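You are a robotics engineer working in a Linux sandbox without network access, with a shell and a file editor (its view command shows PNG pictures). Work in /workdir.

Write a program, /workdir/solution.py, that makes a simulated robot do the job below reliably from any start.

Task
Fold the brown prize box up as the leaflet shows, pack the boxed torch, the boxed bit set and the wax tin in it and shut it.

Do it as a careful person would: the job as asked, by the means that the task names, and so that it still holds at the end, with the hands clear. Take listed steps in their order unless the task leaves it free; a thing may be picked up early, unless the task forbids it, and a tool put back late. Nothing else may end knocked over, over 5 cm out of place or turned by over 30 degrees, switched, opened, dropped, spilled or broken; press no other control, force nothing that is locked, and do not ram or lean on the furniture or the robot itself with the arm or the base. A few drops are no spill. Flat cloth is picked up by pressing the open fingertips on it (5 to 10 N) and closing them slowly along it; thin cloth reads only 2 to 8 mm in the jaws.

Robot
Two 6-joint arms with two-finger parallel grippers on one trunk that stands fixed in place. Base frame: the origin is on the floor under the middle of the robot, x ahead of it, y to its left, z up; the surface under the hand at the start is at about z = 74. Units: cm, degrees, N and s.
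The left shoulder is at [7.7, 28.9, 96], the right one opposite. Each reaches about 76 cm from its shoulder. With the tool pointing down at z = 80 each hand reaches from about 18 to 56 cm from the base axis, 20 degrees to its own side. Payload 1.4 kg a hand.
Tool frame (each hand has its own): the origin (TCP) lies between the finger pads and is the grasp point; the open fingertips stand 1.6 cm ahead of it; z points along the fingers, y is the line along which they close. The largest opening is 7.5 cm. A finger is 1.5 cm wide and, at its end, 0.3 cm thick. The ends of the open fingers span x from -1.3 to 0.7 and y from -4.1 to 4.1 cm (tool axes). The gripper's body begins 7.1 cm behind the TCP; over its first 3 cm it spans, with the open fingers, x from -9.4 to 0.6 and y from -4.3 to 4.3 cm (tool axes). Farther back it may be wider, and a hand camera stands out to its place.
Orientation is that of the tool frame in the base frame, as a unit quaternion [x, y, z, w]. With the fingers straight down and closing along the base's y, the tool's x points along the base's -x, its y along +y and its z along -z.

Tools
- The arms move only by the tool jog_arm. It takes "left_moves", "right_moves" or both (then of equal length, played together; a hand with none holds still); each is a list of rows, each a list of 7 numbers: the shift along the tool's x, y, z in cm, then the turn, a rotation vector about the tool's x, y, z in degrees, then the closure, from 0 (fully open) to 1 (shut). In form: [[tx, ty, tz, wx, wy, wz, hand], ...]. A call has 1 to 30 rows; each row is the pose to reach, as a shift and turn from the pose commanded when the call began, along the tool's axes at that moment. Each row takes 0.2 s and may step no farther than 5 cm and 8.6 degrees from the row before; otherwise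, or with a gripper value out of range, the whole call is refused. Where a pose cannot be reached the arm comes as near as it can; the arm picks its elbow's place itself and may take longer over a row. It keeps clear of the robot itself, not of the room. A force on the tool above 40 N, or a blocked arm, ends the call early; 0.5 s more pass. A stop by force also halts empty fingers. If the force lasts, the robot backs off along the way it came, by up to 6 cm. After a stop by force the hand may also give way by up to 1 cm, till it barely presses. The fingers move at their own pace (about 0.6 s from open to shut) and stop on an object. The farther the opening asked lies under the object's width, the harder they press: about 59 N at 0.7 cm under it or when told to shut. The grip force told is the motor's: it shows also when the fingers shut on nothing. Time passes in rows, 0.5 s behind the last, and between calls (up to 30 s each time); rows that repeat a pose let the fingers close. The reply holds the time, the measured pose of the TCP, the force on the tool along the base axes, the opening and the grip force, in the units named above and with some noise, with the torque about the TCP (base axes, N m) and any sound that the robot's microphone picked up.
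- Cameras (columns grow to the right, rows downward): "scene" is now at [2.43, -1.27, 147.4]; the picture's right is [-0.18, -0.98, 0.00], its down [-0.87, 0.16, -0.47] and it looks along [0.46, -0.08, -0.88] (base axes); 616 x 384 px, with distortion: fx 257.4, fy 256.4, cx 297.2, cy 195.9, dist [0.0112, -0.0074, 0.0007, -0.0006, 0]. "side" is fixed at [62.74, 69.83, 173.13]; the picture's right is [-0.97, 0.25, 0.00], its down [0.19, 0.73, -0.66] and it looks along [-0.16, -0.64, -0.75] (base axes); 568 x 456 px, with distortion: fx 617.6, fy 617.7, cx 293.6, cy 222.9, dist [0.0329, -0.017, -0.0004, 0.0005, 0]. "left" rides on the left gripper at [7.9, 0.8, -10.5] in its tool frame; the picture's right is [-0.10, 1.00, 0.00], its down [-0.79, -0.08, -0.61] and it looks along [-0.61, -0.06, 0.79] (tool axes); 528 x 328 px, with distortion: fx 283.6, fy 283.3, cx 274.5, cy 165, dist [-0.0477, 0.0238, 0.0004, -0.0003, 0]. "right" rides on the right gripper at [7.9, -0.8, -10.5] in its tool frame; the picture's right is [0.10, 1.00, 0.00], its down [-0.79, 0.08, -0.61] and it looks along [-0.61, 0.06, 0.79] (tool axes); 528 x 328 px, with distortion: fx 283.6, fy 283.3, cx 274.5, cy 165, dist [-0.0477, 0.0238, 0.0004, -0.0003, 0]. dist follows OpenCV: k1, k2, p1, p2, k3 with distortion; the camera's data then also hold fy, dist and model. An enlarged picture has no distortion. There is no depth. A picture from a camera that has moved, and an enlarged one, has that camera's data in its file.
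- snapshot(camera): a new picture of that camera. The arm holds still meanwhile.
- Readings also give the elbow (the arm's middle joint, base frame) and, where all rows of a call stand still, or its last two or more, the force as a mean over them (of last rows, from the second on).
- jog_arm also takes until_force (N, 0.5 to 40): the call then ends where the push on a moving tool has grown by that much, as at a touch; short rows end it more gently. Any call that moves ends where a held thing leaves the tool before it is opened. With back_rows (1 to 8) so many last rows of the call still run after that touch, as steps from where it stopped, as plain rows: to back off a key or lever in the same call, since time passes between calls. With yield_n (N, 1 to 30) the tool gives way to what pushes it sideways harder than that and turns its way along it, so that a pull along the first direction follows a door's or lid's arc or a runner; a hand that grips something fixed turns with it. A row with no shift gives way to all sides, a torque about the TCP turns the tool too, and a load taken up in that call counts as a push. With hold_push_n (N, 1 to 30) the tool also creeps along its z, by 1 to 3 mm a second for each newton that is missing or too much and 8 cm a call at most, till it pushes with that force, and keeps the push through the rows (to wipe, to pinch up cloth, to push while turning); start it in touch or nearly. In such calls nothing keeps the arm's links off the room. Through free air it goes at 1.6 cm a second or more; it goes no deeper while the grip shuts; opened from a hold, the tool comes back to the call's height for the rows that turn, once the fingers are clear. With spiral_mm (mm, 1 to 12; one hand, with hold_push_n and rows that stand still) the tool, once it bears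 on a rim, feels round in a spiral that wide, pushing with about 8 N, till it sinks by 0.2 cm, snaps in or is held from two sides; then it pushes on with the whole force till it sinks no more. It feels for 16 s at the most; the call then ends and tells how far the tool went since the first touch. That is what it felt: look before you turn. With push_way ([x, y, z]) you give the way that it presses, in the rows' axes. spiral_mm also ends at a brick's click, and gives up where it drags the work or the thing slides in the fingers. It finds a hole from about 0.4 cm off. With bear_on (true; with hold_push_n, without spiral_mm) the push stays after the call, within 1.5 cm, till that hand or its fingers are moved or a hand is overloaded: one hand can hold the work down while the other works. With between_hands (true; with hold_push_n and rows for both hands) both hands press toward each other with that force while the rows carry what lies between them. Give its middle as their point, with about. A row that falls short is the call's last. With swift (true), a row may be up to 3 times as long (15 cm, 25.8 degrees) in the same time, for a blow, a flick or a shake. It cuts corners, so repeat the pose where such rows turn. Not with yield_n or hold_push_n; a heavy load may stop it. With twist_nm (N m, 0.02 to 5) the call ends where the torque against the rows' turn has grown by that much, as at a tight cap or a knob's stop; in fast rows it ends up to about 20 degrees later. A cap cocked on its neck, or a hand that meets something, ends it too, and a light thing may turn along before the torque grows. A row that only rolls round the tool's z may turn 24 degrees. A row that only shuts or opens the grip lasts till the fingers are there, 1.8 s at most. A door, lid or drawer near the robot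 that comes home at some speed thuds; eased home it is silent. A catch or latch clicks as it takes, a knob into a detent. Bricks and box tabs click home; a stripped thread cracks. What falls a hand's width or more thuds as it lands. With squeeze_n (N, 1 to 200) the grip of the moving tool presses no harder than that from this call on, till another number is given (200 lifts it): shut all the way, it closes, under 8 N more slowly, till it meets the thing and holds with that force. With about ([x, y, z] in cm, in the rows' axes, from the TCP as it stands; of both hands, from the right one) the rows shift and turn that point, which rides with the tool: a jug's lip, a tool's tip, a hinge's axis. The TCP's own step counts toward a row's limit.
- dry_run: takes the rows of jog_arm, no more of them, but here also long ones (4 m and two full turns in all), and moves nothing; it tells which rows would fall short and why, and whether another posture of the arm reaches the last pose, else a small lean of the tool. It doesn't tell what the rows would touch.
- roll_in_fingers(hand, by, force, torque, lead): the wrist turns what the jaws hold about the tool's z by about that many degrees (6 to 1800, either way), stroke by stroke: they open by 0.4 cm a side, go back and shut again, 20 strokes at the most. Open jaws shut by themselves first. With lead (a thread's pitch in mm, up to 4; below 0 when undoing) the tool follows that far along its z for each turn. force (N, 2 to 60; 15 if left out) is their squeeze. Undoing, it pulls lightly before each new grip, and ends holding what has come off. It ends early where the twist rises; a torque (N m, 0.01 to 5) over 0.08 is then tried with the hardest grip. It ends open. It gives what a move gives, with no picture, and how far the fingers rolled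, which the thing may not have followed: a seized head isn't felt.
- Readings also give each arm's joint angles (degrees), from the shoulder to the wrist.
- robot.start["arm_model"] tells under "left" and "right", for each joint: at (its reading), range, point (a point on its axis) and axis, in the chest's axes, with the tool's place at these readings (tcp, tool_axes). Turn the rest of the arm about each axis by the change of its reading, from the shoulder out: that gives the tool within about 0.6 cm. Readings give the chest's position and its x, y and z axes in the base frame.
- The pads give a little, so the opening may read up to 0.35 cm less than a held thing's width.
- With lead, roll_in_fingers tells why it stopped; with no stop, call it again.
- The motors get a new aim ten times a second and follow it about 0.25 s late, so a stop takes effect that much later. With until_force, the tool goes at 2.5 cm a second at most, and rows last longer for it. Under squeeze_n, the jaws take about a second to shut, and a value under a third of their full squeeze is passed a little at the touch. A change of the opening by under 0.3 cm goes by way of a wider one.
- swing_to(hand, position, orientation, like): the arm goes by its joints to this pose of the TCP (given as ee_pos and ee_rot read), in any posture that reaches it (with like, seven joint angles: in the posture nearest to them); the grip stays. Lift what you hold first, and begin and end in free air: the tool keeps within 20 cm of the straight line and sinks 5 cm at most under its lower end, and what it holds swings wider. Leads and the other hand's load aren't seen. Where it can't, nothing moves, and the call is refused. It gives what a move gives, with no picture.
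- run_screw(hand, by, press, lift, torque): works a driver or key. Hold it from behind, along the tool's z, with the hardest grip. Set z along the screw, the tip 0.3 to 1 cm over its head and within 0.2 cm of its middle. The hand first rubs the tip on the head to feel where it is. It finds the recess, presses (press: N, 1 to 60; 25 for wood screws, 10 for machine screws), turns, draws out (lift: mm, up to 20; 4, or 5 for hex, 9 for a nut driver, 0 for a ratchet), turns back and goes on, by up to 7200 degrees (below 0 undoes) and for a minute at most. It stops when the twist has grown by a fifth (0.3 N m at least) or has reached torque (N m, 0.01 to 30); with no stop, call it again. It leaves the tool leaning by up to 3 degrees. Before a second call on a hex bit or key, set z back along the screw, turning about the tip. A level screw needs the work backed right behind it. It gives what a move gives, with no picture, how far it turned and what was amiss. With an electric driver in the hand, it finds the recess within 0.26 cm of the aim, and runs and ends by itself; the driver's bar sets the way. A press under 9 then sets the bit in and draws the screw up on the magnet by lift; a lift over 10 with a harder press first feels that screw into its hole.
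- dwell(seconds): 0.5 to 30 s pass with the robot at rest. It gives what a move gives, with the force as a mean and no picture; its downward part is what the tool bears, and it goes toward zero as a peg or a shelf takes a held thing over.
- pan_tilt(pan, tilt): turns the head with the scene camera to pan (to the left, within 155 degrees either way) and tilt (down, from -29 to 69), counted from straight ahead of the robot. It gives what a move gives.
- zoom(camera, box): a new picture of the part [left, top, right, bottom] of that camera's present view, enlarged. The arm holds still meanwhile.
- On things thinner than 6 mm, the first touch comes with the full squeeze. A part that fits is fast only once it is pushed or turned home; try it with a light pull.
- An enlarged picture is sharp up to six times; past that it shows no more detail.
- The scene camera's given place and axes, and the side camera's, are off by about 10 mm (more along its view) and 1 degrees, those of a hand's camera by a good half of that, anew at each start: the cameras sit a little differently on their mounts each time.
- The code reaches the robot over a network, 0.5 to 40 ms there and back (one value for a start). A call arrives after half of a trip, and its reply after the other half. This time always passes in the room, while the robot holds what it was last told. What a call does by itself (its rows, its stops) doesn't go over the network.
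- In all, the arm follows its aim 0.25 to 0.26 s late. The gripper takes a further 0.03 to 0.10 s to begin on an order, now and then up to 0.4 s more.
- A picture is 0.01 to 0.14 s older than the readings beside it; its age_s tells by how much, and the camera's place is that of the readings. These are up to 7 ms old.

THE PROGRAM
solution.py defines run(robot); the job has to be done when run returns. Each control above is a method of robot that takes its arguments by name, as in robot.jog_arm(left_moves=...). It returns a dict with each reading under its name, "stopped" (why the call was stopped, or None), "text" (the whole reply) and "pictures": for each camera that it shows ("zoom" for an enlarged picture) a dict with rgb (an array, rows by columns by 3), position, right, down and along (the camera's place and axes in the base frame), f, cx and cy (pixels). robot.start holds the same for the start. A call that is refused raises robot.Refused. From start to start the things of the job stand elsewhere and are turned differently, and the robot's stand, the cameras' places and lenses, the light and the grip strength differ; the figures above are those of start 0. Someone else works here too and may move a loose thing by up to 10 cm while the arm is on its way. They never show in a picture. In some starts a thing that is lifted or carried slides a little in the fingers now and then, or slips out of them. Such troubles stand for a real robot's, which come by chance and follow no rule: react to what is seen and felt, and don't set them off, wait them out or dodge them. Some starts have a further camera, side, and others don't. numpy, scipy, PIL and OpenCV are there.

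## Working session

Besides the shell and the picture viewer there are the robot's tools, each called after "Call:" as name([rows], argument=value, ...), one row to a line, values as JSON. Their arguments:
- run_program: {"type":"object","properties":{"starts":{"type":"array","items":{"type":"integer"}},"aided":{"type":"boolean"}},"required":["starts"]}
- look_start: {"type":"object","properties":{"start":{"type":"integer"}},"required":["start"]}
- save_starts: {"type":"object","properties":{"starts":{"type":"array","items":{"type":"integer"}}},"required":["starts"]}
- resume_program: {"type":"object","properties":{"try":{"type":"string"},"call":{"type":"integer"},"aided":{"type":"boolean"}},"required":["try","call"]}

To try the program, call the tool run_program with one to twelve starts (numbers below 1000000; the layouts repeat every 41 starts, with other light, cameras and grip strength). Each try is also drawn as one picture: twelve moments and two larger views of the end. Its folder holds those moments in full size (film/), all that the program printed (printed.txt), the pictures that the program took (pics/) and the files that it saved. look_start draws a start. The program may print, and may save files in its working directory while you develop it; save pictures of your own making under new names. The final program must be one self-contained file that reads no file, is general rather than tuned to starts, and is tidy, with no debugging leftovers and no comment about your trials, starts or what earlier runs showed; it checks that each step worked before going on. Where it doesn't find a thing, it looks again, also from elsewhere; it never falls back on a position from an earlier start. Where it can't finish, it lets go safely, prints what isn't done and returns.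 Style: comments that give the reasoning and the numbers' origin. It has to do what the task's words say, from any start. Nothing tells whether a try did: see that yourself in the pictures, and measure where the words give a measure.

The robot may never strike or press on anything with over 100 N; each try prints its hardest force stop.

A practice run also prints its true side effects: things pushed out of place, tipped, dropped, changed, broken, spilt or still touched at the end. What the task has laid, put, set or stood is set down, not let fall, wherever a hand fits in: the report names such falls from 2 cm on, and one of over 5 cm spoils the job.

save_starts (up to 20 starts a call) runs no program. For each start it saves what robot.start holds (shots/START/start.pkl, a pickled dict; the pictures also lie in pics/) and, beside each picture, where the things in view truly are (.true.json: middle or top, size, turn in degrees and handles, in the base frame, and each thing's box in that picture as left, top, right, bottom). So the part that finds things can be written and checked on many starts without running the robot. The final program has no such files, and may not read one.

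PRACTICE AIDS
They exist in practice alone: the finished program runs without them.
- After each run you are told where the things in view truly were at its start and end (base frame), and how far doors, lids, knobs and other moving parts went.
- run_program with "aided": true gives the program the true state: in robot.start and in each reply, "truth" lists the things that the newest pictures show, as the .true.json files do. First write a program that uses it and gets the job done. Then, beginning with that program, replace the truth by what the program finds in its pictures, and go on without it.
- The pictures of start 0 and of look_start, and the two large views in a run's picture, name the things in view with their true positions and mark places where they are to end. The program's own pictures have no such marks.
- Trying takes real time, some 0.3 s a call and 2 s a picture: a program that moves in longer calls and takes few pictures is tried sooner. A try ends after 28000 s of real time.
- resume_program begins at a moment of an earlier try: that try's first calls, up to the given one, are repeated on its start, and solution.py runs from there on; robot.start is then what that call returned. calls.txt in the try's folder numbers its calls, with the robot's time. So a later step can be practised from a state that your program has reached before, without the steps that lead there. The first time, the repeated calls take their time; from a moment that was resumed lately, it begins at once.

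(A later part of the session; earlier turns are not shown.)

View /workdir/tmp/m.png

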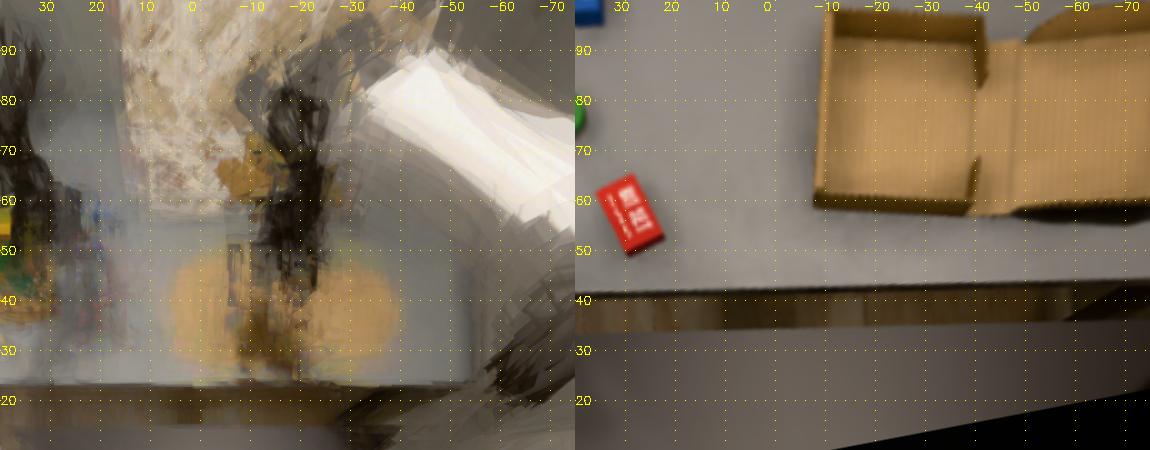

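```bash
cd /workdir; cat src/70_fold.py
```

```text
# ------------------------------------------------------------------ folding
# A crease springs back to 0.59 of the angle that it was held at, so flaps that must stand by
# themselves are folded well past upright.

SET_TIME = 5                    # a fold goes on setting for about this many seconds

SEATED = -3.3                   # at this rock one finger stands on the card and the other on the table

# Scooping a flap up with one finger. Each step gives the flap's angle, how far the fingertip is
# past the edge, and the share of the thrust along the card that lets friction carry the edge.
SCOOP = [(0, 0, 1), (10, 0, 1), (22, 0, 1), (35, 0.2, 0.7), (50, 0.5, 0.4), (70, 1.0, 0.1), (90, 1.2, 0),
         (112, 1.2, 0), (135, 1.2, 0), (155, 1.2, 0), (175, 1.2, 0)]
# Creasing the inner wall in the jaws: the three creases' angles, the opening, and the force (inward,
# upward). Pressing the front wall back spares the middle crease, so that the wall's top stays in line
# with the front wall and later keeps the ears from slipping under the inner wall.
FRONT_CHAIN = "front wall", "wall top", "inner wall"
CREASING = [((72, 7, 6), 2, 3, -1.5), ((72, 7, 6), 0, 2, -2), ((90, 7, 6), 0, 2.5, -3), ((62, 13, 38), 0, -3, -4),
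            ((30, 11, 78), 0, -1, -5), ((46, 0, 48), 0, 0, 0), ((46, 0, 47), 3, 0, 0)]
THRUST = 9
GIVE = 0.025
CREASE_TORQUE = 21              # N cm, of one of the long creases

# Rolling a chain of panels over with a fingertip. Each step gives the angle of the first crease,
# that of the further ones together, the hand's rock, its opening, and the force (inward, upward)
# that a crease's 14 N cm asks for there. At first the finger also pushes along the card, so
# that friction carries the edge up. The jaws open to keep the front wall upright from outside
# while the inner wall goes down.
FRONT_RAISE = [(0, 0, -40, 0, 5, 0.5), (35, 0, -40, 0, 6, 2), (55, 0, -40, 0, 5.5, 2.5), (75, 0, -35, 0, 5.5, 1.5),
               (96, 0, -25, 0, 6.5, -1)]
FRONT_ROLL = [(0, 0, -40, 0, 0.5, 0), (70, 66, -42, 1.5, 1.8, -1.5), (78, 75, -44, 1, 1.5, -2.5), (92, 62, -44, 0.01, 3, -1.5),
              (90, 86, -30, 0.2, 0, -12), (89, 105, -22, 0.3, -1, -18), (89, 125, -14, 0.5, -1, -19),
              (90, 145, -8, 0.5, 0, -16), (90, 160, -4, 0.3, 0, -12), (90, 174, 0, 0.01, 0, -8)]
BACK_ROLL = [(0, 0, -40, 0, 2.5, 0.5), (30, 0, -40, 0, 2, 0), (45, 0, -40, 0, 1.5, 0), (60, 6, -36, 0, 1, 0),
             (75, 10, -30, 0, 1, 0), (90, 14, -25, 0, 1, 0), (92, 24, -22, 0, 1.2, -0.5)]
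LID_ROLL = [(92, 40, -18, 0, 1, -1), (92, 55, -14, 0, 1, -1), (91, 70, -10, 0, 1, -1), (90, 80, -10, 0, 1, -1),
            (90, 90, -10, 0, 1, -2)]


class Astride:
    """A hand whose jaws close across a crease. Its inner finger is the one toward the parent
    panel, and `rock` leans the hand that way, which raises the outer finger."""

    def __init__(self, crease, along, facing, tilt):
        self.frame, self.axes = crease @ Pose((0, along, 0)), tool(facing, tilt, 90)
        self.inside = 0         # how far from the crease the inner finger stands

    def pose(self, inner, rock, width):
        return lifted(self.frame @ Pose(inner, RY(rock)) @ Pose((-width / 2, 0, 0), self.axes))

    def hooking(self, outer, rock, width, force=(0, 0, 0)):
        """The stop with the outer fingertip at this place."""
        return stop(self.pose(outer + RY(rock) @ V(width, 0, 0), rock, width), width, self.frame.R @ force)

    def standing(self, rock, width, load=19, asked=None, share=0.0):
        """The stop with the inner finger on the parent panel; `share` of the load is on the outer one."""
        pose = self.pose((self.inside, 0, CARD / 2 - SINK), rock, width)
        return stop(pose, width if asked is None else asked, self.frame.R @ V(0.17, 0, -1) * load,
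                    self.frame @ V(self.inside - share * width, 0, 0))

    def clamping(self, rock, radius, opening=0.0, press=0.0):
        """The stop with the jaws round a flap that leans by `rock`, their tips this far from the crease."""
        return stop(lifted(self.frame @ Pose(R=RY(rock)) @ Pose((0, 0, radius), self.axes)), opening, V(0, 0, -press))


def sprung_back(held):
    return 0.63 * max(held - 11.5, 0)


def ways_astride(crease, places, tilts):
    for hand, along, facing, tilt in product(HANDS, places, (-90, 90), tilts):
        yield hand, Astride(crease, along, facing, tilt), abs(tilt) / 50 + abs(along - places[0]) / 60


def free_edge(card, first, last):
    """The outer corner of the last panel's free edge, seen from the first panel's crease,
    and that panel's slope."""
    frame = card.crease[first].inv() @ card.frame[last]
    return frame @ V(-PANELS[last].length, 0, -CARD / 2), (atan2(frame.R[0, 2], frame.R[0, 0]) + 45) % 360 - 45


def touching(card, name, spot, R, force=0.0, gap=0.0):
    """The stop at which shut fingers with these axes, their tips at `spot` of a panel, just
    meet its outer face or its edge."""
    frame, panel = card.frame[name], PANELS[name]
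    tip = Pose(frame @ spot, R)
    local = (frame.inv() @ tip) @ finger_edges(0)
    over = ((local[:, :2] > panel.low[:2]) & (local[:, :2] < panel.high[:2])).all(1)
    return stop(tip.shifted(-frame.R[:, 2] * (local[over, 2].max() + CARD / 2 + gap)), 0, force * frame.R[:, 2])


class Folder(Planner):
    def lift_stroke(self, name, rocks):
        """Raise a flat flap: the inner finger pins the card, the outer one is squeezed against the
        flap's cut edge, and rocking the hand carries that up by friction. Each lift leaves the
        edge higher, so the next takes it deeper in the jaws and gets farther."""
        edge, angle = free_edge(self.card, name, name)
        length, inside, strokes = PANELS[name].length, min(7.05 + edge[0], 4.2), []
        for hand, way, cost in ways_astride(self.card.crease[name], (0, -2, 2), (0, -10, 10, -20, 20)):
            way.inside = inside
            stops = [up(way.standing(-3, 7.5), 6), way.standing(-3, 7.5), way.standing(14, 5.5), up(way.standing(8, 7.5), 6)]
            strokes.append(Stroke(hand, stops, [self.card] * 4, cost, way))
        stroke = self.best_alone(allowed(strokes, [name, PANELS[name].parent]))
        hand, arm, at = stroke.hand, self.arms[stroke.hand], stroke.detail.standing
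        narrow = inside + 0.2
        self.travel({hand: stroke.stops[0]})
        self.go(hand, up(at(SEATED, 7.5), 1.0))
        self.settle(hand, tolerance=0.25)
        for top in rocks:
            # A flat flap offers only 3 mm to hold, so it needs the most squeeze, and a share
            # of the press to keep the outer finger right down on the table.
            squeeze, press, share = (np.interp(angle, (4, 18), ends) for ends in ((14, 10), (21, 18), (0.35, 0)))
            width = inside + length * cos(angle)
            self.go(hand, at(SEATED, 7.5, 0), at(SEATED, 7.5, 2.5, share=0.5), at(SEATED, width, 2.5, share=0.5),
                    at(SEATED, width, 14, share=share), speed=2.5)
            arm.asked_opening = narrow
            self.go(hand, *[at(SEATED, width - 0.3, load, narrow, share) for load in (14, 14, 14, 16, 18, press)], squeeze_n=5)
            self.note('| sq', hand, name)
            seated = arm.opening - length * cos(angle - SEATED)
            for rock in SEATED, top:
                slant = np.degrees(np.arcsin(sin(angle - SEATED) + inside / length * (sin(rock) - sin(SEATED))))
                self.go(hand, at(rock, max(seated * cos(rock) + length * cos(slant), narrow), press, narrow, share * (rock < 0)),
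                        speed=1.2, squeeze_n=squeeze)
            self.note(rock, hand, name)
            self.wait(SET_TIME / 2)
            angle, arm.asked_opening = sprung_back(rock + slant), arm.opening
            self.go(hand, at(rock / 2, 7.5, 8), up(at(0, 7.5), 0.8), speed=6, squeeze_n=200)
        self.go(hand, stroke.stops[-1])

    def clamp_stroke(self, name, most):
        """Shut the jaws on a flap whose edge is off the table, and lean it over toward `most`.
        The edge sticks on the outer pad while the inner finger slides out along the card and rights it."""
        edge, angle = free_edge(self.card, name, name)
        length, strokes = PANELS[name].length, []
        for (hand, way, cost), first, last in product(ways_astride(self.card.crease[name], (0, -2, 2), range(-30, 31, 15)),
                                                      (-16, -10, -4), range(most - 90, 15, -8)):
            # The inner finger needs room in the fold.
            depth = min((edge[2] + CARD / 2) / cos(first), length - np.interp(last, (35, 60), (0.7, 1.3)))
            tip, slants = edge - RY(first) @ V(0, 0, depth), np.linspace(min(angle - first, 80), 90, 5)
            over = way.hooking(tip - V(0.8, 0, 0), first, 2.4 - edge[0])
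            closing = [way.hooking(tip + RY(first + slant - angle) @ edge - edge, first,
                                   (depth * cos(slant) + CARD) / sin(slant), V(0, 0, -4)) for slant in slants]
            leaning = [way.clamping(rock, length - depth, 0, 4) for rock in np.linspace(first, last, 5)]
            stops = [up(over, 5), over, *closing, *leaning, *[way.clamping(0, length - depth, wide) for wide in (0, 4)],
                     way.clamping(0, length + 2.5, 4)]
            strokes.append(Stroke(hand, stops, [self.card] * len(stops),
                                  cost / 2 + (most - 90 - last) / 40 + max(45 - angle + first, 0) / 60))
        stroke = self.best_alone(allowed(strokes, [name, PANELS[name].parent]))
        hand = stroke.hand
        self.travel({hand: stroke.stops[0]})
        self.go(hand, stroke.stops[1], stroke.stops[1])
        self.go(hand, *stroke.stops[2:8], speed=2)
        self.note(self.arms[hand].opening, hand, name)
        self.go(hand, *stroke.stops[8:-3], speed=4)
        self.wait(SET_TIME - 1)
        self.note(self.arms[hand].opening, hand, name)
        self.go(hand, *stroke.stops[-3:], speed=6)

    def scoop_strokes(self, first, last, most, sequel):
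        edge, _ = free_edge(self.card, first, last)
        begun = self.card.angles[first]
        steps = [(begun, 0, np.interp(edge[2], (1.2, 2.5), (1, 0.3)))] + [s for s in SCOOP if begun + 3 < s[0] <= most]
        cards = [self.card.bent({first: angle}) for angle, *_ in steps]
        later = [self.card.bent(dict(zip(FRONT_CHAIN, angles))) for angles, *_ in sequel]
        low = edge[2] < 1.3
        strokes = []
        for (hand, way, cost), (lean, wide) in product(ways_astride(self.card.crease[first], (0, -2, 2), (0, -15, 15, -30, 30)),
                                                       ((-25, 3), (-12, 3.5), (-4, 7.5))):
            stops = []
            for angle, past, share in steps:
                rock = np.interp(angle, (10, 50), (lean, -5)) if sequel else lean
                past, turn = max(past, min((edge[2] + CARD / 2) / cos(rock), 1.5)), RY(angle - begun)
                tip = turn @ edge + RY(max(angle, 90 + rock)) @ V(past, 0, 0)
                touch = tip if angle > 90 + rock else turn @ edge
                lever = np.cross(V(0, 1, 0), touch) / (touch @ touch) * min((angle - begun) / 15, 1)
                force = CREASE_TORQUE * lever - min(share, steps[0][2]) * THRUST * unit(touch)
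                if sequel and angle > 30:
                    force[2] = min(force[2], -2.5)
                if not stops:
                    tip, press = tip - V(0, 0, 0.2 * low), V(2.5, 0, -3) * low
                    beside = way.hooking(tip - V(0.9, 0, 0), rock, wide)
                    stops, force = [up(beside, 5), beside, way.hooking(tip, rock, wide, press)], force + press
                stops.append(way.hooking(tip, rock, np.interp(angle, (22, 70), (wide, min(wide, 3.5))), force))
            for card, (_, width, inward, upward) in zip(later, sequel):
                end, slope = free_edge(card, first, last)
                stops.append(way.hooking(end + RY(slope) @ V(2.0, 0, 0), slope - 90, width, V(inward, 0, upward)))
            strokes.append(Stroke(hand, [*stops, up(stops[-1], 5)], [self.card] * 3 + cards + later + (cards + later)[-1:],
                                  cost / 2 + (25 + lean) / 80, way))
        return allowed(strokes, [first, last, PANELS[first].parent, PANELS[last].parent])

    def scoop_up(self, first, last, most, sequel=()):
        strokes = self.scoop_strokes(first, last, most, sequel)
        inward = self.card.crease[first].R[:, 0]
        # The pin stands in line with the thrust, or the box would turn, and not too far
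        # from the crease, or the floor would tip up with the flap.
        spots = V(*product((0, 3.5), (-4.5, 0, 4.5), [CARD])) @ PANELS[first].flat.R.T
        if PANELS[first].parent == "lid":
            spots = V(*product((-3, 0, 3), [-17.5 if first == "lid flap" else -13.5], [CARD]))
        elif first == "front wall":
            spots = V(*product((-3, 0, 3), (-5, -14), [CARD]))
        stroke, hold = self.begin_pinned(strokes, spots, V(0, 0, -20) - 0.5 * THRUST * inward)
        hand, stops = stroke.hand, stroke.stops
        self.go(hand, up(stops[1], 1))
        self.settle(hand, tolerance=0.2)
        for _ in range(4):
            self.go(hand, *stops[1:4], speed=3)
            self.go(hand, stops[4], speed=1.5)
            self.note('|', hand, first, last)
            if (self.arms[hand].tip.p - stops[4][0].p) @ inward < 1.3:
                break
            self.go(hand, up(stops[4], 0), up(stops[1], 1.5))       # the finger ran on: it has lost the edge
        else:
            raise Trouble("the finger did not catch the " + last)
        return hand, stops[5:], hold

    def scoop_stroke(self, name, most):
        hand, stops, hold = self.scoop_up(name, name, most)
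        for place in stops[:-1]:
            self.go(hand, place, speed=3)
            self.note('', hand, name)
        self.wait(SET_TIME - 1)
        self.peek()
        self.go(hand, up(stops[-2], 0), up(stops[-3], 1.5), stops[-1])
        self.unpin(hold)

    def crease_stroke(self):
        hand, stops, hold = self.scoop_up("front wall", "inner wall", 70, CREASING)
        for place in stops[:-3]:
            self.go(hand, place, speed=3)
            self.note('', hand, *FRONT_CHAIN)
            if place is stops[-6]:
                self.wait(SET_TIME - 2)
        self.wait(SET_TIME - 1)
        self.peek()
        self.go(hand, *stops[-3:], speed=5)
        self.unpin(hold)

    def ear_strokes(self, name, most):
        wall, angles = PANELS[name].parent, self.card.angles         # the push on the ear also rights its wall
        cards = [self.card.bent({name: angle, wall: np.interp(angle - angles[name], (0, 30), (angles[wall], max(angles[wall], 85)))})
                 for angle in np.linspace(angles[name], most, 9)]
        spot = V(-3.2, -0.3 * np.sign(self.card.frame[name].R[2, 1]), 0)
        strokes = []
        for hand in HANDS:
            for R, cost in self.attitudes(hand, cards[0].frame[name] @ spot):
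                beside = touching(cards[0], name, spot, R, gap=0.9)
                sweep = [touching(card, name, spot, R, force=1) for card in cards[1:]]
                stops = [up(beside, 5), beside, *sweep, up(sweep[-1], 5)]
                # The farther the tips must stand off, the more the finger bears on the ear's top edge.
                standoff = max(np.linalg.norm(place[0].p - card.frame[name] @ spot) for place, card in zip(stops[1:], cards))
                if min(place[0].p[2] for place in stops) > TABLE + 0.9:
                    strokes.append(Stroke(hand, stops, [cards[0], *cards, cards[-1]], cost + standoff / 10))
        return allowed(strokes, [name])

    def ear_stroke(self, name, most):
        stroke, hold = self.begin_pinned(self.ear_strokes(name, most))
        self.go(stroke.hand, *stroke.stops[1:-1], speed=7)
        self.wait(SET_TIME - 1)
        self.note('held', stroke.hand, name)
        self.peek()
        self.go(stroke.hand, stroke.stops[-1])
        self.unpin(hold)

    def roll_strokes(self, chain, steps, overlaps, shared=None, places=(0, -3, 3)):
        """Ways to take a chain of panels through these steps. The fingertip reaches `overlaps` cm
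        past the free edge, which rests on the finger's back until the card is steeper than that."""
        first, *further = chain
        begun, bent = self.card.angles[first], sum(self.card.angles[name] for name in further)
        skipped = sum(step[0] < begun + 5 for step in steps[1:])
        steps, overlaps = steps[:1] + steps[1 + skipped:], overlaps[:1] + overlaps[1 + skipped:]
        cards, tips, widths = [], [], []
        for (angle, bend, rock, slack, *_), overlap in zip(steps, overlaps):
            bend = max(bend, bent)
            nearer = np.interp(bend, (50, 105, 140, 180), (0, 8, 24, 58)) if len(further) > 1 else bend
            cards.append(self.card.bent(dict(zip(chain, (max(angle, begun), nearer, bend - nearer)))))
            edge, slope = free_edge(cards[-1], first, chain[-1])
            slope = max(slope, 101 + rock)          # the finger tapers by 11 degrees
            tips.append(edge + RY(slope) @ V(overlap, 0, 0) - V(0.2 * max(sin(slope), 0), 0, 0))
            widths.append(slack and slack + (CARD / 2 + tips[-1] @ RY(angle)[:, 2]) / sin(angle - rock))
        strokes = []
        for hand, way, cost in ways_astride(self.card.crease[first], places, range(-40, 41, 10)):
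            stops = [stop(way.pose(tip, rock, width), width, way.frame.R @ V(inward, 0, upward))
                     for tip, width, (_, _, rock, _, inward, upward) in zip(tips, widths, steps)]
            beside = stop(way.pose(tips[0] - V(1.2 + overlaps[0] / 2, 0, 0), steps[0][2], 0), 0)
            strokes.append(Stroke(hand, [up(beside, 5), beside, *stops, up(stops[-1], 5)],
                                  [self.card] * 2 + cards + cards[-1:], cost / 2, way, shared and shared - skipped + 2))
        return allowed(strokes, [*chain, "inner wall", "lid flap"])

    def raise_stroke(self):
        stroke, hold = self.begin_pinned(self.roll_strokes(FRONT_CHAIN[:2], FRONT_RAISE, [0.9] * len(FRONT_RAISE)))
        self.go(stroke.hand, stroke.stops[1])
        self.go(stroke.hand, *stroke.stops[2:-1], speed=4)
        self.wait(SET_TIME - 1)
        self.peek()
        self.go(stroke.hand, up(stroke.stops[-3], 0), up(stroke.stops[-3], 7))
        self.unpin(hold)

    def front_stroke(self):
        strokes = self.roll_strokes(FRONT_CHAIN, FRONT_ROLL, [0.9] * 7 + [1.0, 1.2, 1.2], places=(0, -4, 4, -6.3, 6.3))
        rolled, presses = strokes[0].cards[-1].bent({name: 88 for name in PANELS if "side" in name or "front ear" in name}), []
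        for hand in HANDS:
            for press in self.holds(hand, [rolled], V((-7.2, 7.2, 4.75), (7.2, 7.2, 4.75)), V(0, 0, -28)):
                _, across, slant = abs(self.card.pose.R.T @ press.stops[1][0].R[:, 0])
                press.cost += 0.2 * (1 - across) + 0.4 * slant
                presses.append(press)
        touched = [*FRONT_CHAIN, "near front ear", "far front ear"]
        ends = [Stroke(stroke.hand, [stroke.stops[-2]] * 2, [rolled] * 2, stroke.cost / 3) for stroke in strokes]
        end, press = self.best_pair(allowed(ends, touched), allowed(presses, touched))
        last = end.stops[0][0]
        strokes = [stroke for stroke in strokes if stroke.hand == end.hand and (stroke.stops[-2][0].gap(last) < V(1, 85)).all()]
        along = (self.card.pose.inv() @ last.p)[0]
        stroke, hold = self.begin_pinned(allowed(strokes, touched), FLOOR_SPOTS[abs(FLOOR_SPOTS[:, 0] - along) < 4.6])
        hand = stroke.hand
        self.go(hand, stroke.stops[1])
        self.settle(hand)
        self.go(hand, *stroke.stops[2:-7], speed=3)
        self.note('', hand, *FRONT_CHAIN, 'near front ear')
        extra = 0
        for pose, opening, push in stroke.stops[-7:-1]:
            for _ in range(6):
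                self.go(hand, (pose, opening, push - V(0, 0, extra, 0, 0, 0)), speed=3)
                high = self.arms[hand].tip.p[2] - pose.p[2] + GIVE * (extra - push[2])
                extra = np.clip(extra + 4 * (high - 0.3), 0, 9)
                if high < 0.45:
                    break
            self.note(int(extra), hand, *FRONT_CHAIN, 'near front ear', 'near side')
        self.go(hand, end.stops[0])
        self.card = rolled
        self.unpin(hold)
        self.travel({press.hand: press.stops[0]})
        self.go(press.hand, up(press.stops[1], 1.2))
        self.settle(press.hand)
        self.go(press.hand, up(press.stops[1], 0), up(press.stops[1], 0), speed=4)
        self.heard = []
        for narrowest in 0.8, 0.8, 0.7, 0.8, 0.6:
            self.go(press.hand, press.stops[1])
            self.go(hand, stop(last, narrowest), stop(last, narrowest), speed=0.3)
            self.note(narrowest, hand, *FRONT_CHAIN)
            self.go(hand, stop(last, 1.3), stop(last, 1.3))
            if "click" in self.heard:
                break
            if narrowest == 0.7:            # the tabs may have gone past their slots
                self.go(press.hand, up(press.stops[1], 0))
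        self.go(hand, *[stop(last, 2.5)] * 2)
        self.unpin(press)
        self.rest(press.hand)
        wide = 2.5 if "click" in self.heard else FULL_OPENING         # a wall that springs back must not wedge in the jaws
        self.go(hand, stop(last, wide), stop(last, wide), up(stop(last, wide), 8))

    def lid_lift(self):
        """Lift the lid by a wing, so that it springs back to lie clear of the table."""
        angles = np.linspace((self.card.angles["back wall"], self.card.angles["lid"]), (44, 8), 5)
        cards = [self.card.bent({"back wall": wall, "lid": lid}) for wall, lid in angles]
        turns, strokes = angles.sum(1) - angles[0].sum(), []
        for hand, side, facing, tilt, place in product(HANDS, SIDES, (-90, 90), (-30, -20, -10, 0), (-22, -19)):
            wing = side + " wing"
            spot = PANELS[wing].flat.inv() @ V(9.5 * SIDES[side], place, CARD / 2)
            stops = [stop(Pose(card.frame[wing] @ spot, card.pose.R @ tool(facing, tilt + 0.85 * turn, 90)), 3.5)
                     for card, turn in zip(cards, turns)]
            strokes.append(Stroke(hand, [stop(stops[0][0] @ Pose((0, 0, -6)), 3.5), *stops], [cards[0], *cards]))
        stroke, hold = self.begin_pinned(allowed(strokes, ["lid", "near wing", "far wing"]))
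        hand, poses = stroke.hand, [place[0] for place in stroke.stops[1:]]
        self.go(hand, stroke.stops[1], stroke.stops[1], *[stop(poses[0], 0)] * 3, *poses[1:], speed=7, squeeze_n=20)
        self.wait(SET_TIME - 1)
        self.peek()
        self.go(hand, poses[3], poses[2], stop(poses[2], 3.5), poses[2], poses[2] @ Pose((0, 0, -6)), squeeze_n=200)
        self.card = cards[2]
        self.unpin(hold)

    def back_stroke(self):
        stroke, hold = self.begin_pinned(self.roll_strokes(("back wall", "lid"), BACK_ROLL, [2.5] * len(BACK_ROLL)))
        self.go(stroke.hand, *stroke.stops[1:-1], speed=8)
        self.wait(SET_TIME - 1)
        self.peek()
        self.go(stroke.hand, *stroke.stops[-3:-7:-1])          # ease the lid back to where it stands by itself
        self.card = stroke.cards[-5]
        self.go(stroke.hand, self.arms[stroke.hand].target.shifted(self.card.pose.R @ V(0, -5, 0)))
        self.unpin(hold)

    def shut_stroke(self, spots):
        # The fingertip creeps toward the lid's front as it goes down, which draws the back wall upright.
        overlaps = [3.0] * len(BACK_ROLL) + [*np.linspace(3.0, 1.5, len(LID_ROLL))]
        strokes = self.roll_strokes(("back wall", "lid"), BACK_ROLL + LID_ROLL, overlaps, len(BACK_ROLL))
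        stroke, hold = self.begin_pinned(strokes, spots)
        hand, last = stroke.hand, stroke.stops[-2][0]
        self.go(hand, *stroke.stops[1:stroke.shared], speed=8)
        self.card = stroke.cards[stroke.shared - 1]
        self.unpin(hold)
        self.rest(hold.hand)
        for place in stroke.stops[stroke.shared:-1]:
            self.go(hand, place, speed=5)
            self.peek()
        self.go(hand, stop(last, 0, V(0, 0, -12)))
        self.wait(SET_TIME)
        self.peek()
        self.go(hand, last, stroke.stops[-1])

    def drag(self, goal):
        """Slide the box to a new pose under a fingertip of each hand."""
        cards = [Card(self.card.pose.toward(goal, share), self.card.angles) for share in (0, 0.1, 0.5, 1)]
        left, right = self.best_pair(self.holds("left", cards, FLOOR_SPOTS[1::2], V(0, 0, -7)),
                                        self.holds("right", cards, V((0, -19, CARD), (4, -15, CARD)), V(0, 0, -7)))
        self.travel({hold.hand: hold.stops[0] for hold in (left, right)})
        self.pin(left, right)
        self.run({hold.hand: self.line(hold.hand, hold.stops[2:-1], 6) for hold in (left, right)})
        self.card = cards[-1]
        self.unpin(left, right)
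```

```bash
cd /workdir; cat src/25_card.py src/80_pack.py src/90_job.py dev/x.py
```

```text
# ------------------------------------------------------------------ the box
# Box frame: origin on the table under the middle of the box's floor, y toward the front
# wall, x toward the side that lies farther from the robot. Sizes were measured on
# rectified pictures of the flat blank.

CARD = 0.3


class Panel:
    """A stiff piece of the blank. Its frame lies in the middle of its crease, with x toward
    the panel that it hangs on, y along the crease and z out of the box's inner face."""

    def __init__(self, parent, corners):
        """`corners` go round the flat panel, from one end of its crease to the other."""
        corners = np.c_[corners, np.full(len(corners), CARD / 2)]
        along = corners[-1] - corners[0]
        self.parent = parent
        self.flat = Pose(corners[0] + along / 2, RZ(atan2(along[1], along[0]) + 90))
        if (self.flat.inv() @ corners)[:, 0].mean() > 0:
            self.flat, corners = self.flat @ Pose(R=RZ(180)), corners[::-1]
        self.corners = self.flat.inv() @ corners
        self.low, self.high = self.corners.min(0), self.corners.max(0)
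        self.length = -np.interp(0, -self.corners[:, 1].round(3), self.corners[:, 0])


def whole(*half):
    return list(half) + [(-x, y) for x, y in half[::-1]]


PANELS = {
    "floor": Panel(None, whole((8.66, -7.66), (8.66, 7.67))),
    "front wall": Panel("floor", whole((8.8, 7.67), (8.8, 11.76))),
    "wall top": Panel("front wall", whole((8.46, 11.76), (8.4, 12.45))),
    "inner wall": Panel("wall top", whole((8.4, 12.45), (8.06, 16.21), (6.62, 16.21), (6.3, 16.51),
                                          (3.3, 16.51), (3.0, 16.21))),
    "back wall": Panel("floor", whole((8.66, -7.66), (8.66, -11.76))),
    "lid": Panel("back wall", whole((8.26, -11.76), (8.26, -26.12))),
    "lid flap": Panel("lid", whole((7.68, -26.12), (6.5, -29.28)))}
SIDES = {"near": -1, "far": 1}
for _side, _sign in SIDES.items():
    for _name, _parent, _corners in [
            ("side", "floor", [(8.66, 7.33), (12.7, 7.33), (12.7, -7.33), (8.66, -7.33)]),
            ("front ear", _side + " side", [(9.02, 7.33), (9.02, 12.52), (11.52, 12.52), (12.51, 10.52), (12.51, 7.33)]),
            ("back ear", _side + " side", [(9.02, -7.33), (9.02, -12.18), (11.5, -12.18), (12.51, -10.22),
                                           (12.51, -7.33)]),
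            ("wing", "lid", [(8.25, -12.38), (9.33, -12.82), (10.13, -13.62), (10.83, -14.73), (11.46, -16.05),
                             (11.46, -24.1), (8.25, -25.33)])]:
        PANELS[_side + " " + _name] = Panel(_parent, np.array(_corners) * (_sign, 1))


class Card:
    """Where the box lies and how far each crease is folded (0 is flat)."""

    def __init__(self, pose, angles=None):
        self.pose, self.angles = pose, {**dict.fromkeys(PANELS, 0.0), **(angles or {})}
        self.crease, self.frame = {}, {}        # a panel's frame before and after its own fold
        carried = {None: pose}
        for name, panel in PANELS.items():
            self.crease[name] = carried[panel.parent] @ panel.flat
            self.frame[name] = self.crease[name] @ Pose(R=RY(self.angles[name]))
            carried[name] = self.frame[name] @ panel.flat.inv()

    def bent(self, angles):
        return Card(self.pose, {**self.angles, **angles})

    @property
    def corners(self):
        return np.vstack([self.frame[name] @ panel.corners for name, panel in PANELS.items()])

    def distance(self, points, names=PANELS):
        """From each point to the nearest of these panels."""
        nearest = np.full(len(points), 99.0)
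        for name in names:
            local = (points - self.frame[name].p) @ self.frame[name].R
            outside = local - np.clip(local, PANELS[name].low, PANELS[name].high)
            nearest = np.minimum(nearest, np.sqrt((outside ** 2).sum(1)) - CARD / 2)
        return nearest



class Item:
    """A thing to pack: its length, width and height, its hue in degrees, and the pose of its middle."""

    def __init__(self, name, size, hue, pose=None):
        self.name, self.size, self.hue, self.pose = name, V(*size), hue, pose
        self.round = size[0] == size[1]
        ring = np.arange(0, 360, 15) if self.round else V(45, 135, 225, 315)
        self.rim = np.c_[cos(ring), sin(ring), 0 * ring] * self.size / (2 if self.round else np.sqrt(2))
        self.radius = np.linalg.norm(self.rim[0])

    def at(self, pose):
        return Item(self.name, self.size, self.hue, pose)

    def distance(self, points):
        local = abs(self.pose.inv() @ points)
        if self.round:
            local = np.c_[np.hypot(local[:, 0], local[:, 1]), 0 * local[:, 1], local[:, 2]]
        return np.linalg.norm(np.maximum(local - self.size / 2, 0), axis=1)


ITEMS = [Item("boxed torch", (9.8, 3.2, 2.6), 220), Item("boxed bit set", (6.6, 4.2, 2.0), 0),
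         Item("wax tin", (4.7, 4.7, 2.0), 130)]


# ------------------------------------------------------------------ packing

# The part of the floor that the lid's wings and flap leave free, and a grid over it.
ZONE = V(-7.3, -6.7), V(7.3, 5.3)
ZONE_GRID = np.array([(x, y, 1.0) for x in np.linspace(-5.6, 5.6, 17) for y in np.linspace(-5, 3.6, 14)])
CARRY = 5.8             # clears the walls, which are 4.4 cm high


def zone_gap(points):
    return np.minimum(points[..., :2] - ZONE[0], ZONE[1] - points[..., :2]).min(-1)


def item_grip(item, turn, tilt, rock):
    """The fingertips' pose in an item's frame: astride its middle, 0.6 cm above its underside."""
    R = RZ(turn) @ RX(rock) @ tool(0, tilt)
    x, y, _ = R @ V(0.4, 0, 0.8)          # from the middle of the pads' contact to the tips
    return lifted(Pose((x, y, 0.6 - item.size[2] / 2 + item.size[1] / 2 * abs(sin(rock))), R))


class Packer(Folder):
    def is_packed(self, item):
        rim = (self.card.pose.inv() @ item.pose) @ item.rim
        return zone_gap(rim).min() > -0.5

    def places_for(self, item):
        """Poses on the box's floor that leave room for the items still outside."""
        others = [thing for thing in self.items if thing is not item]
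        inside = [thing.at(self.card.pose.inv() @ thing.pose) for thing in others if self.is_packed(thing)]
        waiting = [min(thing.radius, thing.size[0] / 2) + 0.2 for thing in others if not self.is_packed(thing)]
        free = np.min([zone_gap(ZONE_GRID)] + [thing.distance(ZONE_GRID) for thing in inside], 0)
        places = []
        for spot, yaw in product(ZONE_GRID[free > item.size[1] / 2], range(0, 360, 15)):
            laid = item.at(Pose((*spot[:2], CARD + item.size[2] / 2), RZ(yaw)))
            if zone_gap(laid.pose @ item.rim).min() < 0 or any(
                    min(thing.distance(laid.pose @ item.rim).min(), laid.distance(thing.pose @ thing.rim).min()) < 0.9
                    for thing in inside):
                continue
            spots = [ZONE_GRID[np.minimum(free, laid.distance(ZONE_GRID) - 0.5) > radius] for radius in waiting]
            if all(map(len, spots)) and (len(spots) < 2 or cdist(*spots).max() > sum(waiting)):
                places.append(self.card.pose @ laid.pose)
        if not places:
            raise Trouble("there is no room in the box for the " + item.name)
        return places

    def carry_stroke(self, item, places):
        wide, picks = item.size[1] + 2.2, []
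        for hand, turn, tilt, rock in product(HANDS, range(0, 360, 30 if item.round else 180),
                                              (0, -15, 15, -30, 30, 42), (0, -12, 12)):
            down = stop(item.pose @ item_grip(item, turn, tilt, rock), wide)
            picks.append(Stroke(hand, [up(down, CARRY), down], [self.card] * 2, abs(tilt) / 100 + abs(rock) / 40, (turn, tilt)))
        for pick in allowed(picks, [item.name]):
            self.rate(pick)
        picks = sorted((pick for pick in picks if pick.joints), key=lambda pick: -pick.score)
        chance, strokes = np.random.default_rng(0), []
        for pick, _ in product(picks[:24], range(60)):
            place, rock = places[chance.integers(len(places))], chance.choice((0, 0, -10, 10))
            first = stop(item.pose @ item_grip(item, *pick.detail, 0), 0)
            last = stop(place @ item_grip(item, *pick.detail, rock), item.size[1] + 0.8)
            # The hand turns the way round that its roll joint allows.
            change = np.subtract(*(self.arms[pick.hand].joints_for(end[0]) for end in (last, first)))
            turn = change[0] - change[5] + wrap(place.yaw - item.pose.yaw - change[0] + change[5])
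            way = [up(stop(Pose(first[0].p + share * (last[0].p - first[0].p), RZ(share * turn) @ first[0].R), item.size[1]),
                      CARRY) for share in (0.25, 0.5, 0.75)]
            strokes.append(Stroke(pick.hand, [*pick.stops, *way, up(last, CARRY), last], [self.card] * 7,
                                  pick.cost + abs(rock) / 40, (place, first)))
        return self.best_alone(allowed(strokes, [item.name, "floor"]))

    def pack_stroke(self, item):
        stroke = self.carry_stroke(item, self.places_for(item))
        hand, arm = stroke.hand, self.arms[stroke.hand]
        above, down, *way, over, last = stroke.stops
        self.travel({hand: above})
        self.peek(cam=hand)
        self.go(hand, down, down, speed=8)
        self.go(hand, *[stop(down[0], 0)] * 4, squeeze_n=30)
        print('grip', arm.opening)
        self.go(hand, up(stroke.detail[1], CARRY), *[place[0] for place in way], over[0], speed=14)
        self.peek(cam=hand)
        self.go(hand, last[0].shifted(V(0, 0, -0.2)), speed=6)
        arm.asked_opening = arm.opening
        self.go(hand, last, last, last, over, squeeze_n=200)
        item.pose = stroke.detail[0]


# ------------------------------------------------------------------ the job

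class Job(Packer):
    def let_go(self):
        """From wherever a stroke broke off: stop pressing, free the fingers and lift them clear."""
        for hand, arm in sorted(self.arms.items(), key=lambda pair: -pair[1].push[2]):      # the pinning hand last
            if arm.tip.p[2] < TABLE + 20:
                arm.aim, arm.asked_opening = in_range(arm.q), min(arm.opening + 1.5, FULL_OPENING)
                self.play({hand: [(arm.aim, arm.asked_opening, share * arm.push) for share in (0.7, 0.4, 0.1, 0, 0)]})
                path = self.line(hand, [arm.tip.shifted(V(0, 0, 7))], 6)
                self.play({hand: [(in_range(q), *rest) for q, *rest in path]})

    def flap_step(self, name, most):
        lifts = sum(self.card.angles[name] < angle for angle in ((4, 9, 16) if "side" in name else (5, 16)))
        if lifts:
            rocks = [9 if self.card.angles[name] < 4 else 14] + [14] * (lifts - 1)
            return "lift the " + name, lambda _: self.lift_stroke(name, rocks)
        return "bend the " + name, lambda tries: self.clamp_stroke(name, min(most + 5 * tries, 150))

    def next_step(self):
        """The first thing on the leaflet that is still to do: its name and how to do it."""
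        angles = self.card.angles

        def short(name, enough):
            return angles[name] < enough - 4 * self.tries["bend the " + name]

        if angles["wall top"] + angles["inner wall"] < 160:
            for name in ("near side", "far side"):
                if short(name, 70) and angles[name.replace("side", "front ear")] < 25:
                    return self.flap_step(name, 142)
            for name in ("near front ear", "far front ear"):
                if short(name, 64):
                    return "bend the " + name, lambda tries: self.ear_stroke(name, 135 + 10 * tries)
            if angles["wall top"] + angles["inner wall"] < 25:
                return "crease the inner wall", lambda _: self.crease_stroke()
            if angles["front wall"] < 36:
                return "raise the front wall", lambda _: self.raise_stroke()
            return "roll the front wall", lambda _: self.front_stroke()
        for name in ("near back ear", "far back ear"):
            if short(name, 64):
                return "bend the " + name, lambda tries: self.ear_stroke(name, 135 + 10 * tries)
        if angles["back wall"] < 12:
            for name, most, enough in (("near wing", 135, 62), ("far wing", 135, 62), ("lid flap", 150, 70)):
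                if short(name, enough):
                    return self.flap_step(name, most)
            return "lift the lid", lambda _: self.lid_lift()
        if angles["back wall"] < 38:
            return "raise the back wall", lambda _: self.back_stroke()
        for item in self.items:
            if not self.is_packed(item):
                return "pack the " + item.name, lambda _: self.pack_stroke(item)
        if angles["back wall"] + angles["lid"] < 174:
            spots = np.array([self.card.pose.inv() @ (item.pose @ V(0, 0, item.size[2] / 2)) for item in self.items])
            return "shut the lid", lambda _: self.shut_stroke(spots)
        return None
class Dev(Aided,Job): pass
def script(robot):
    job=resume(Dev,robot); job.tries=Counter(); job.hand_pics=0
    drive(job,most={'bend':2})
```

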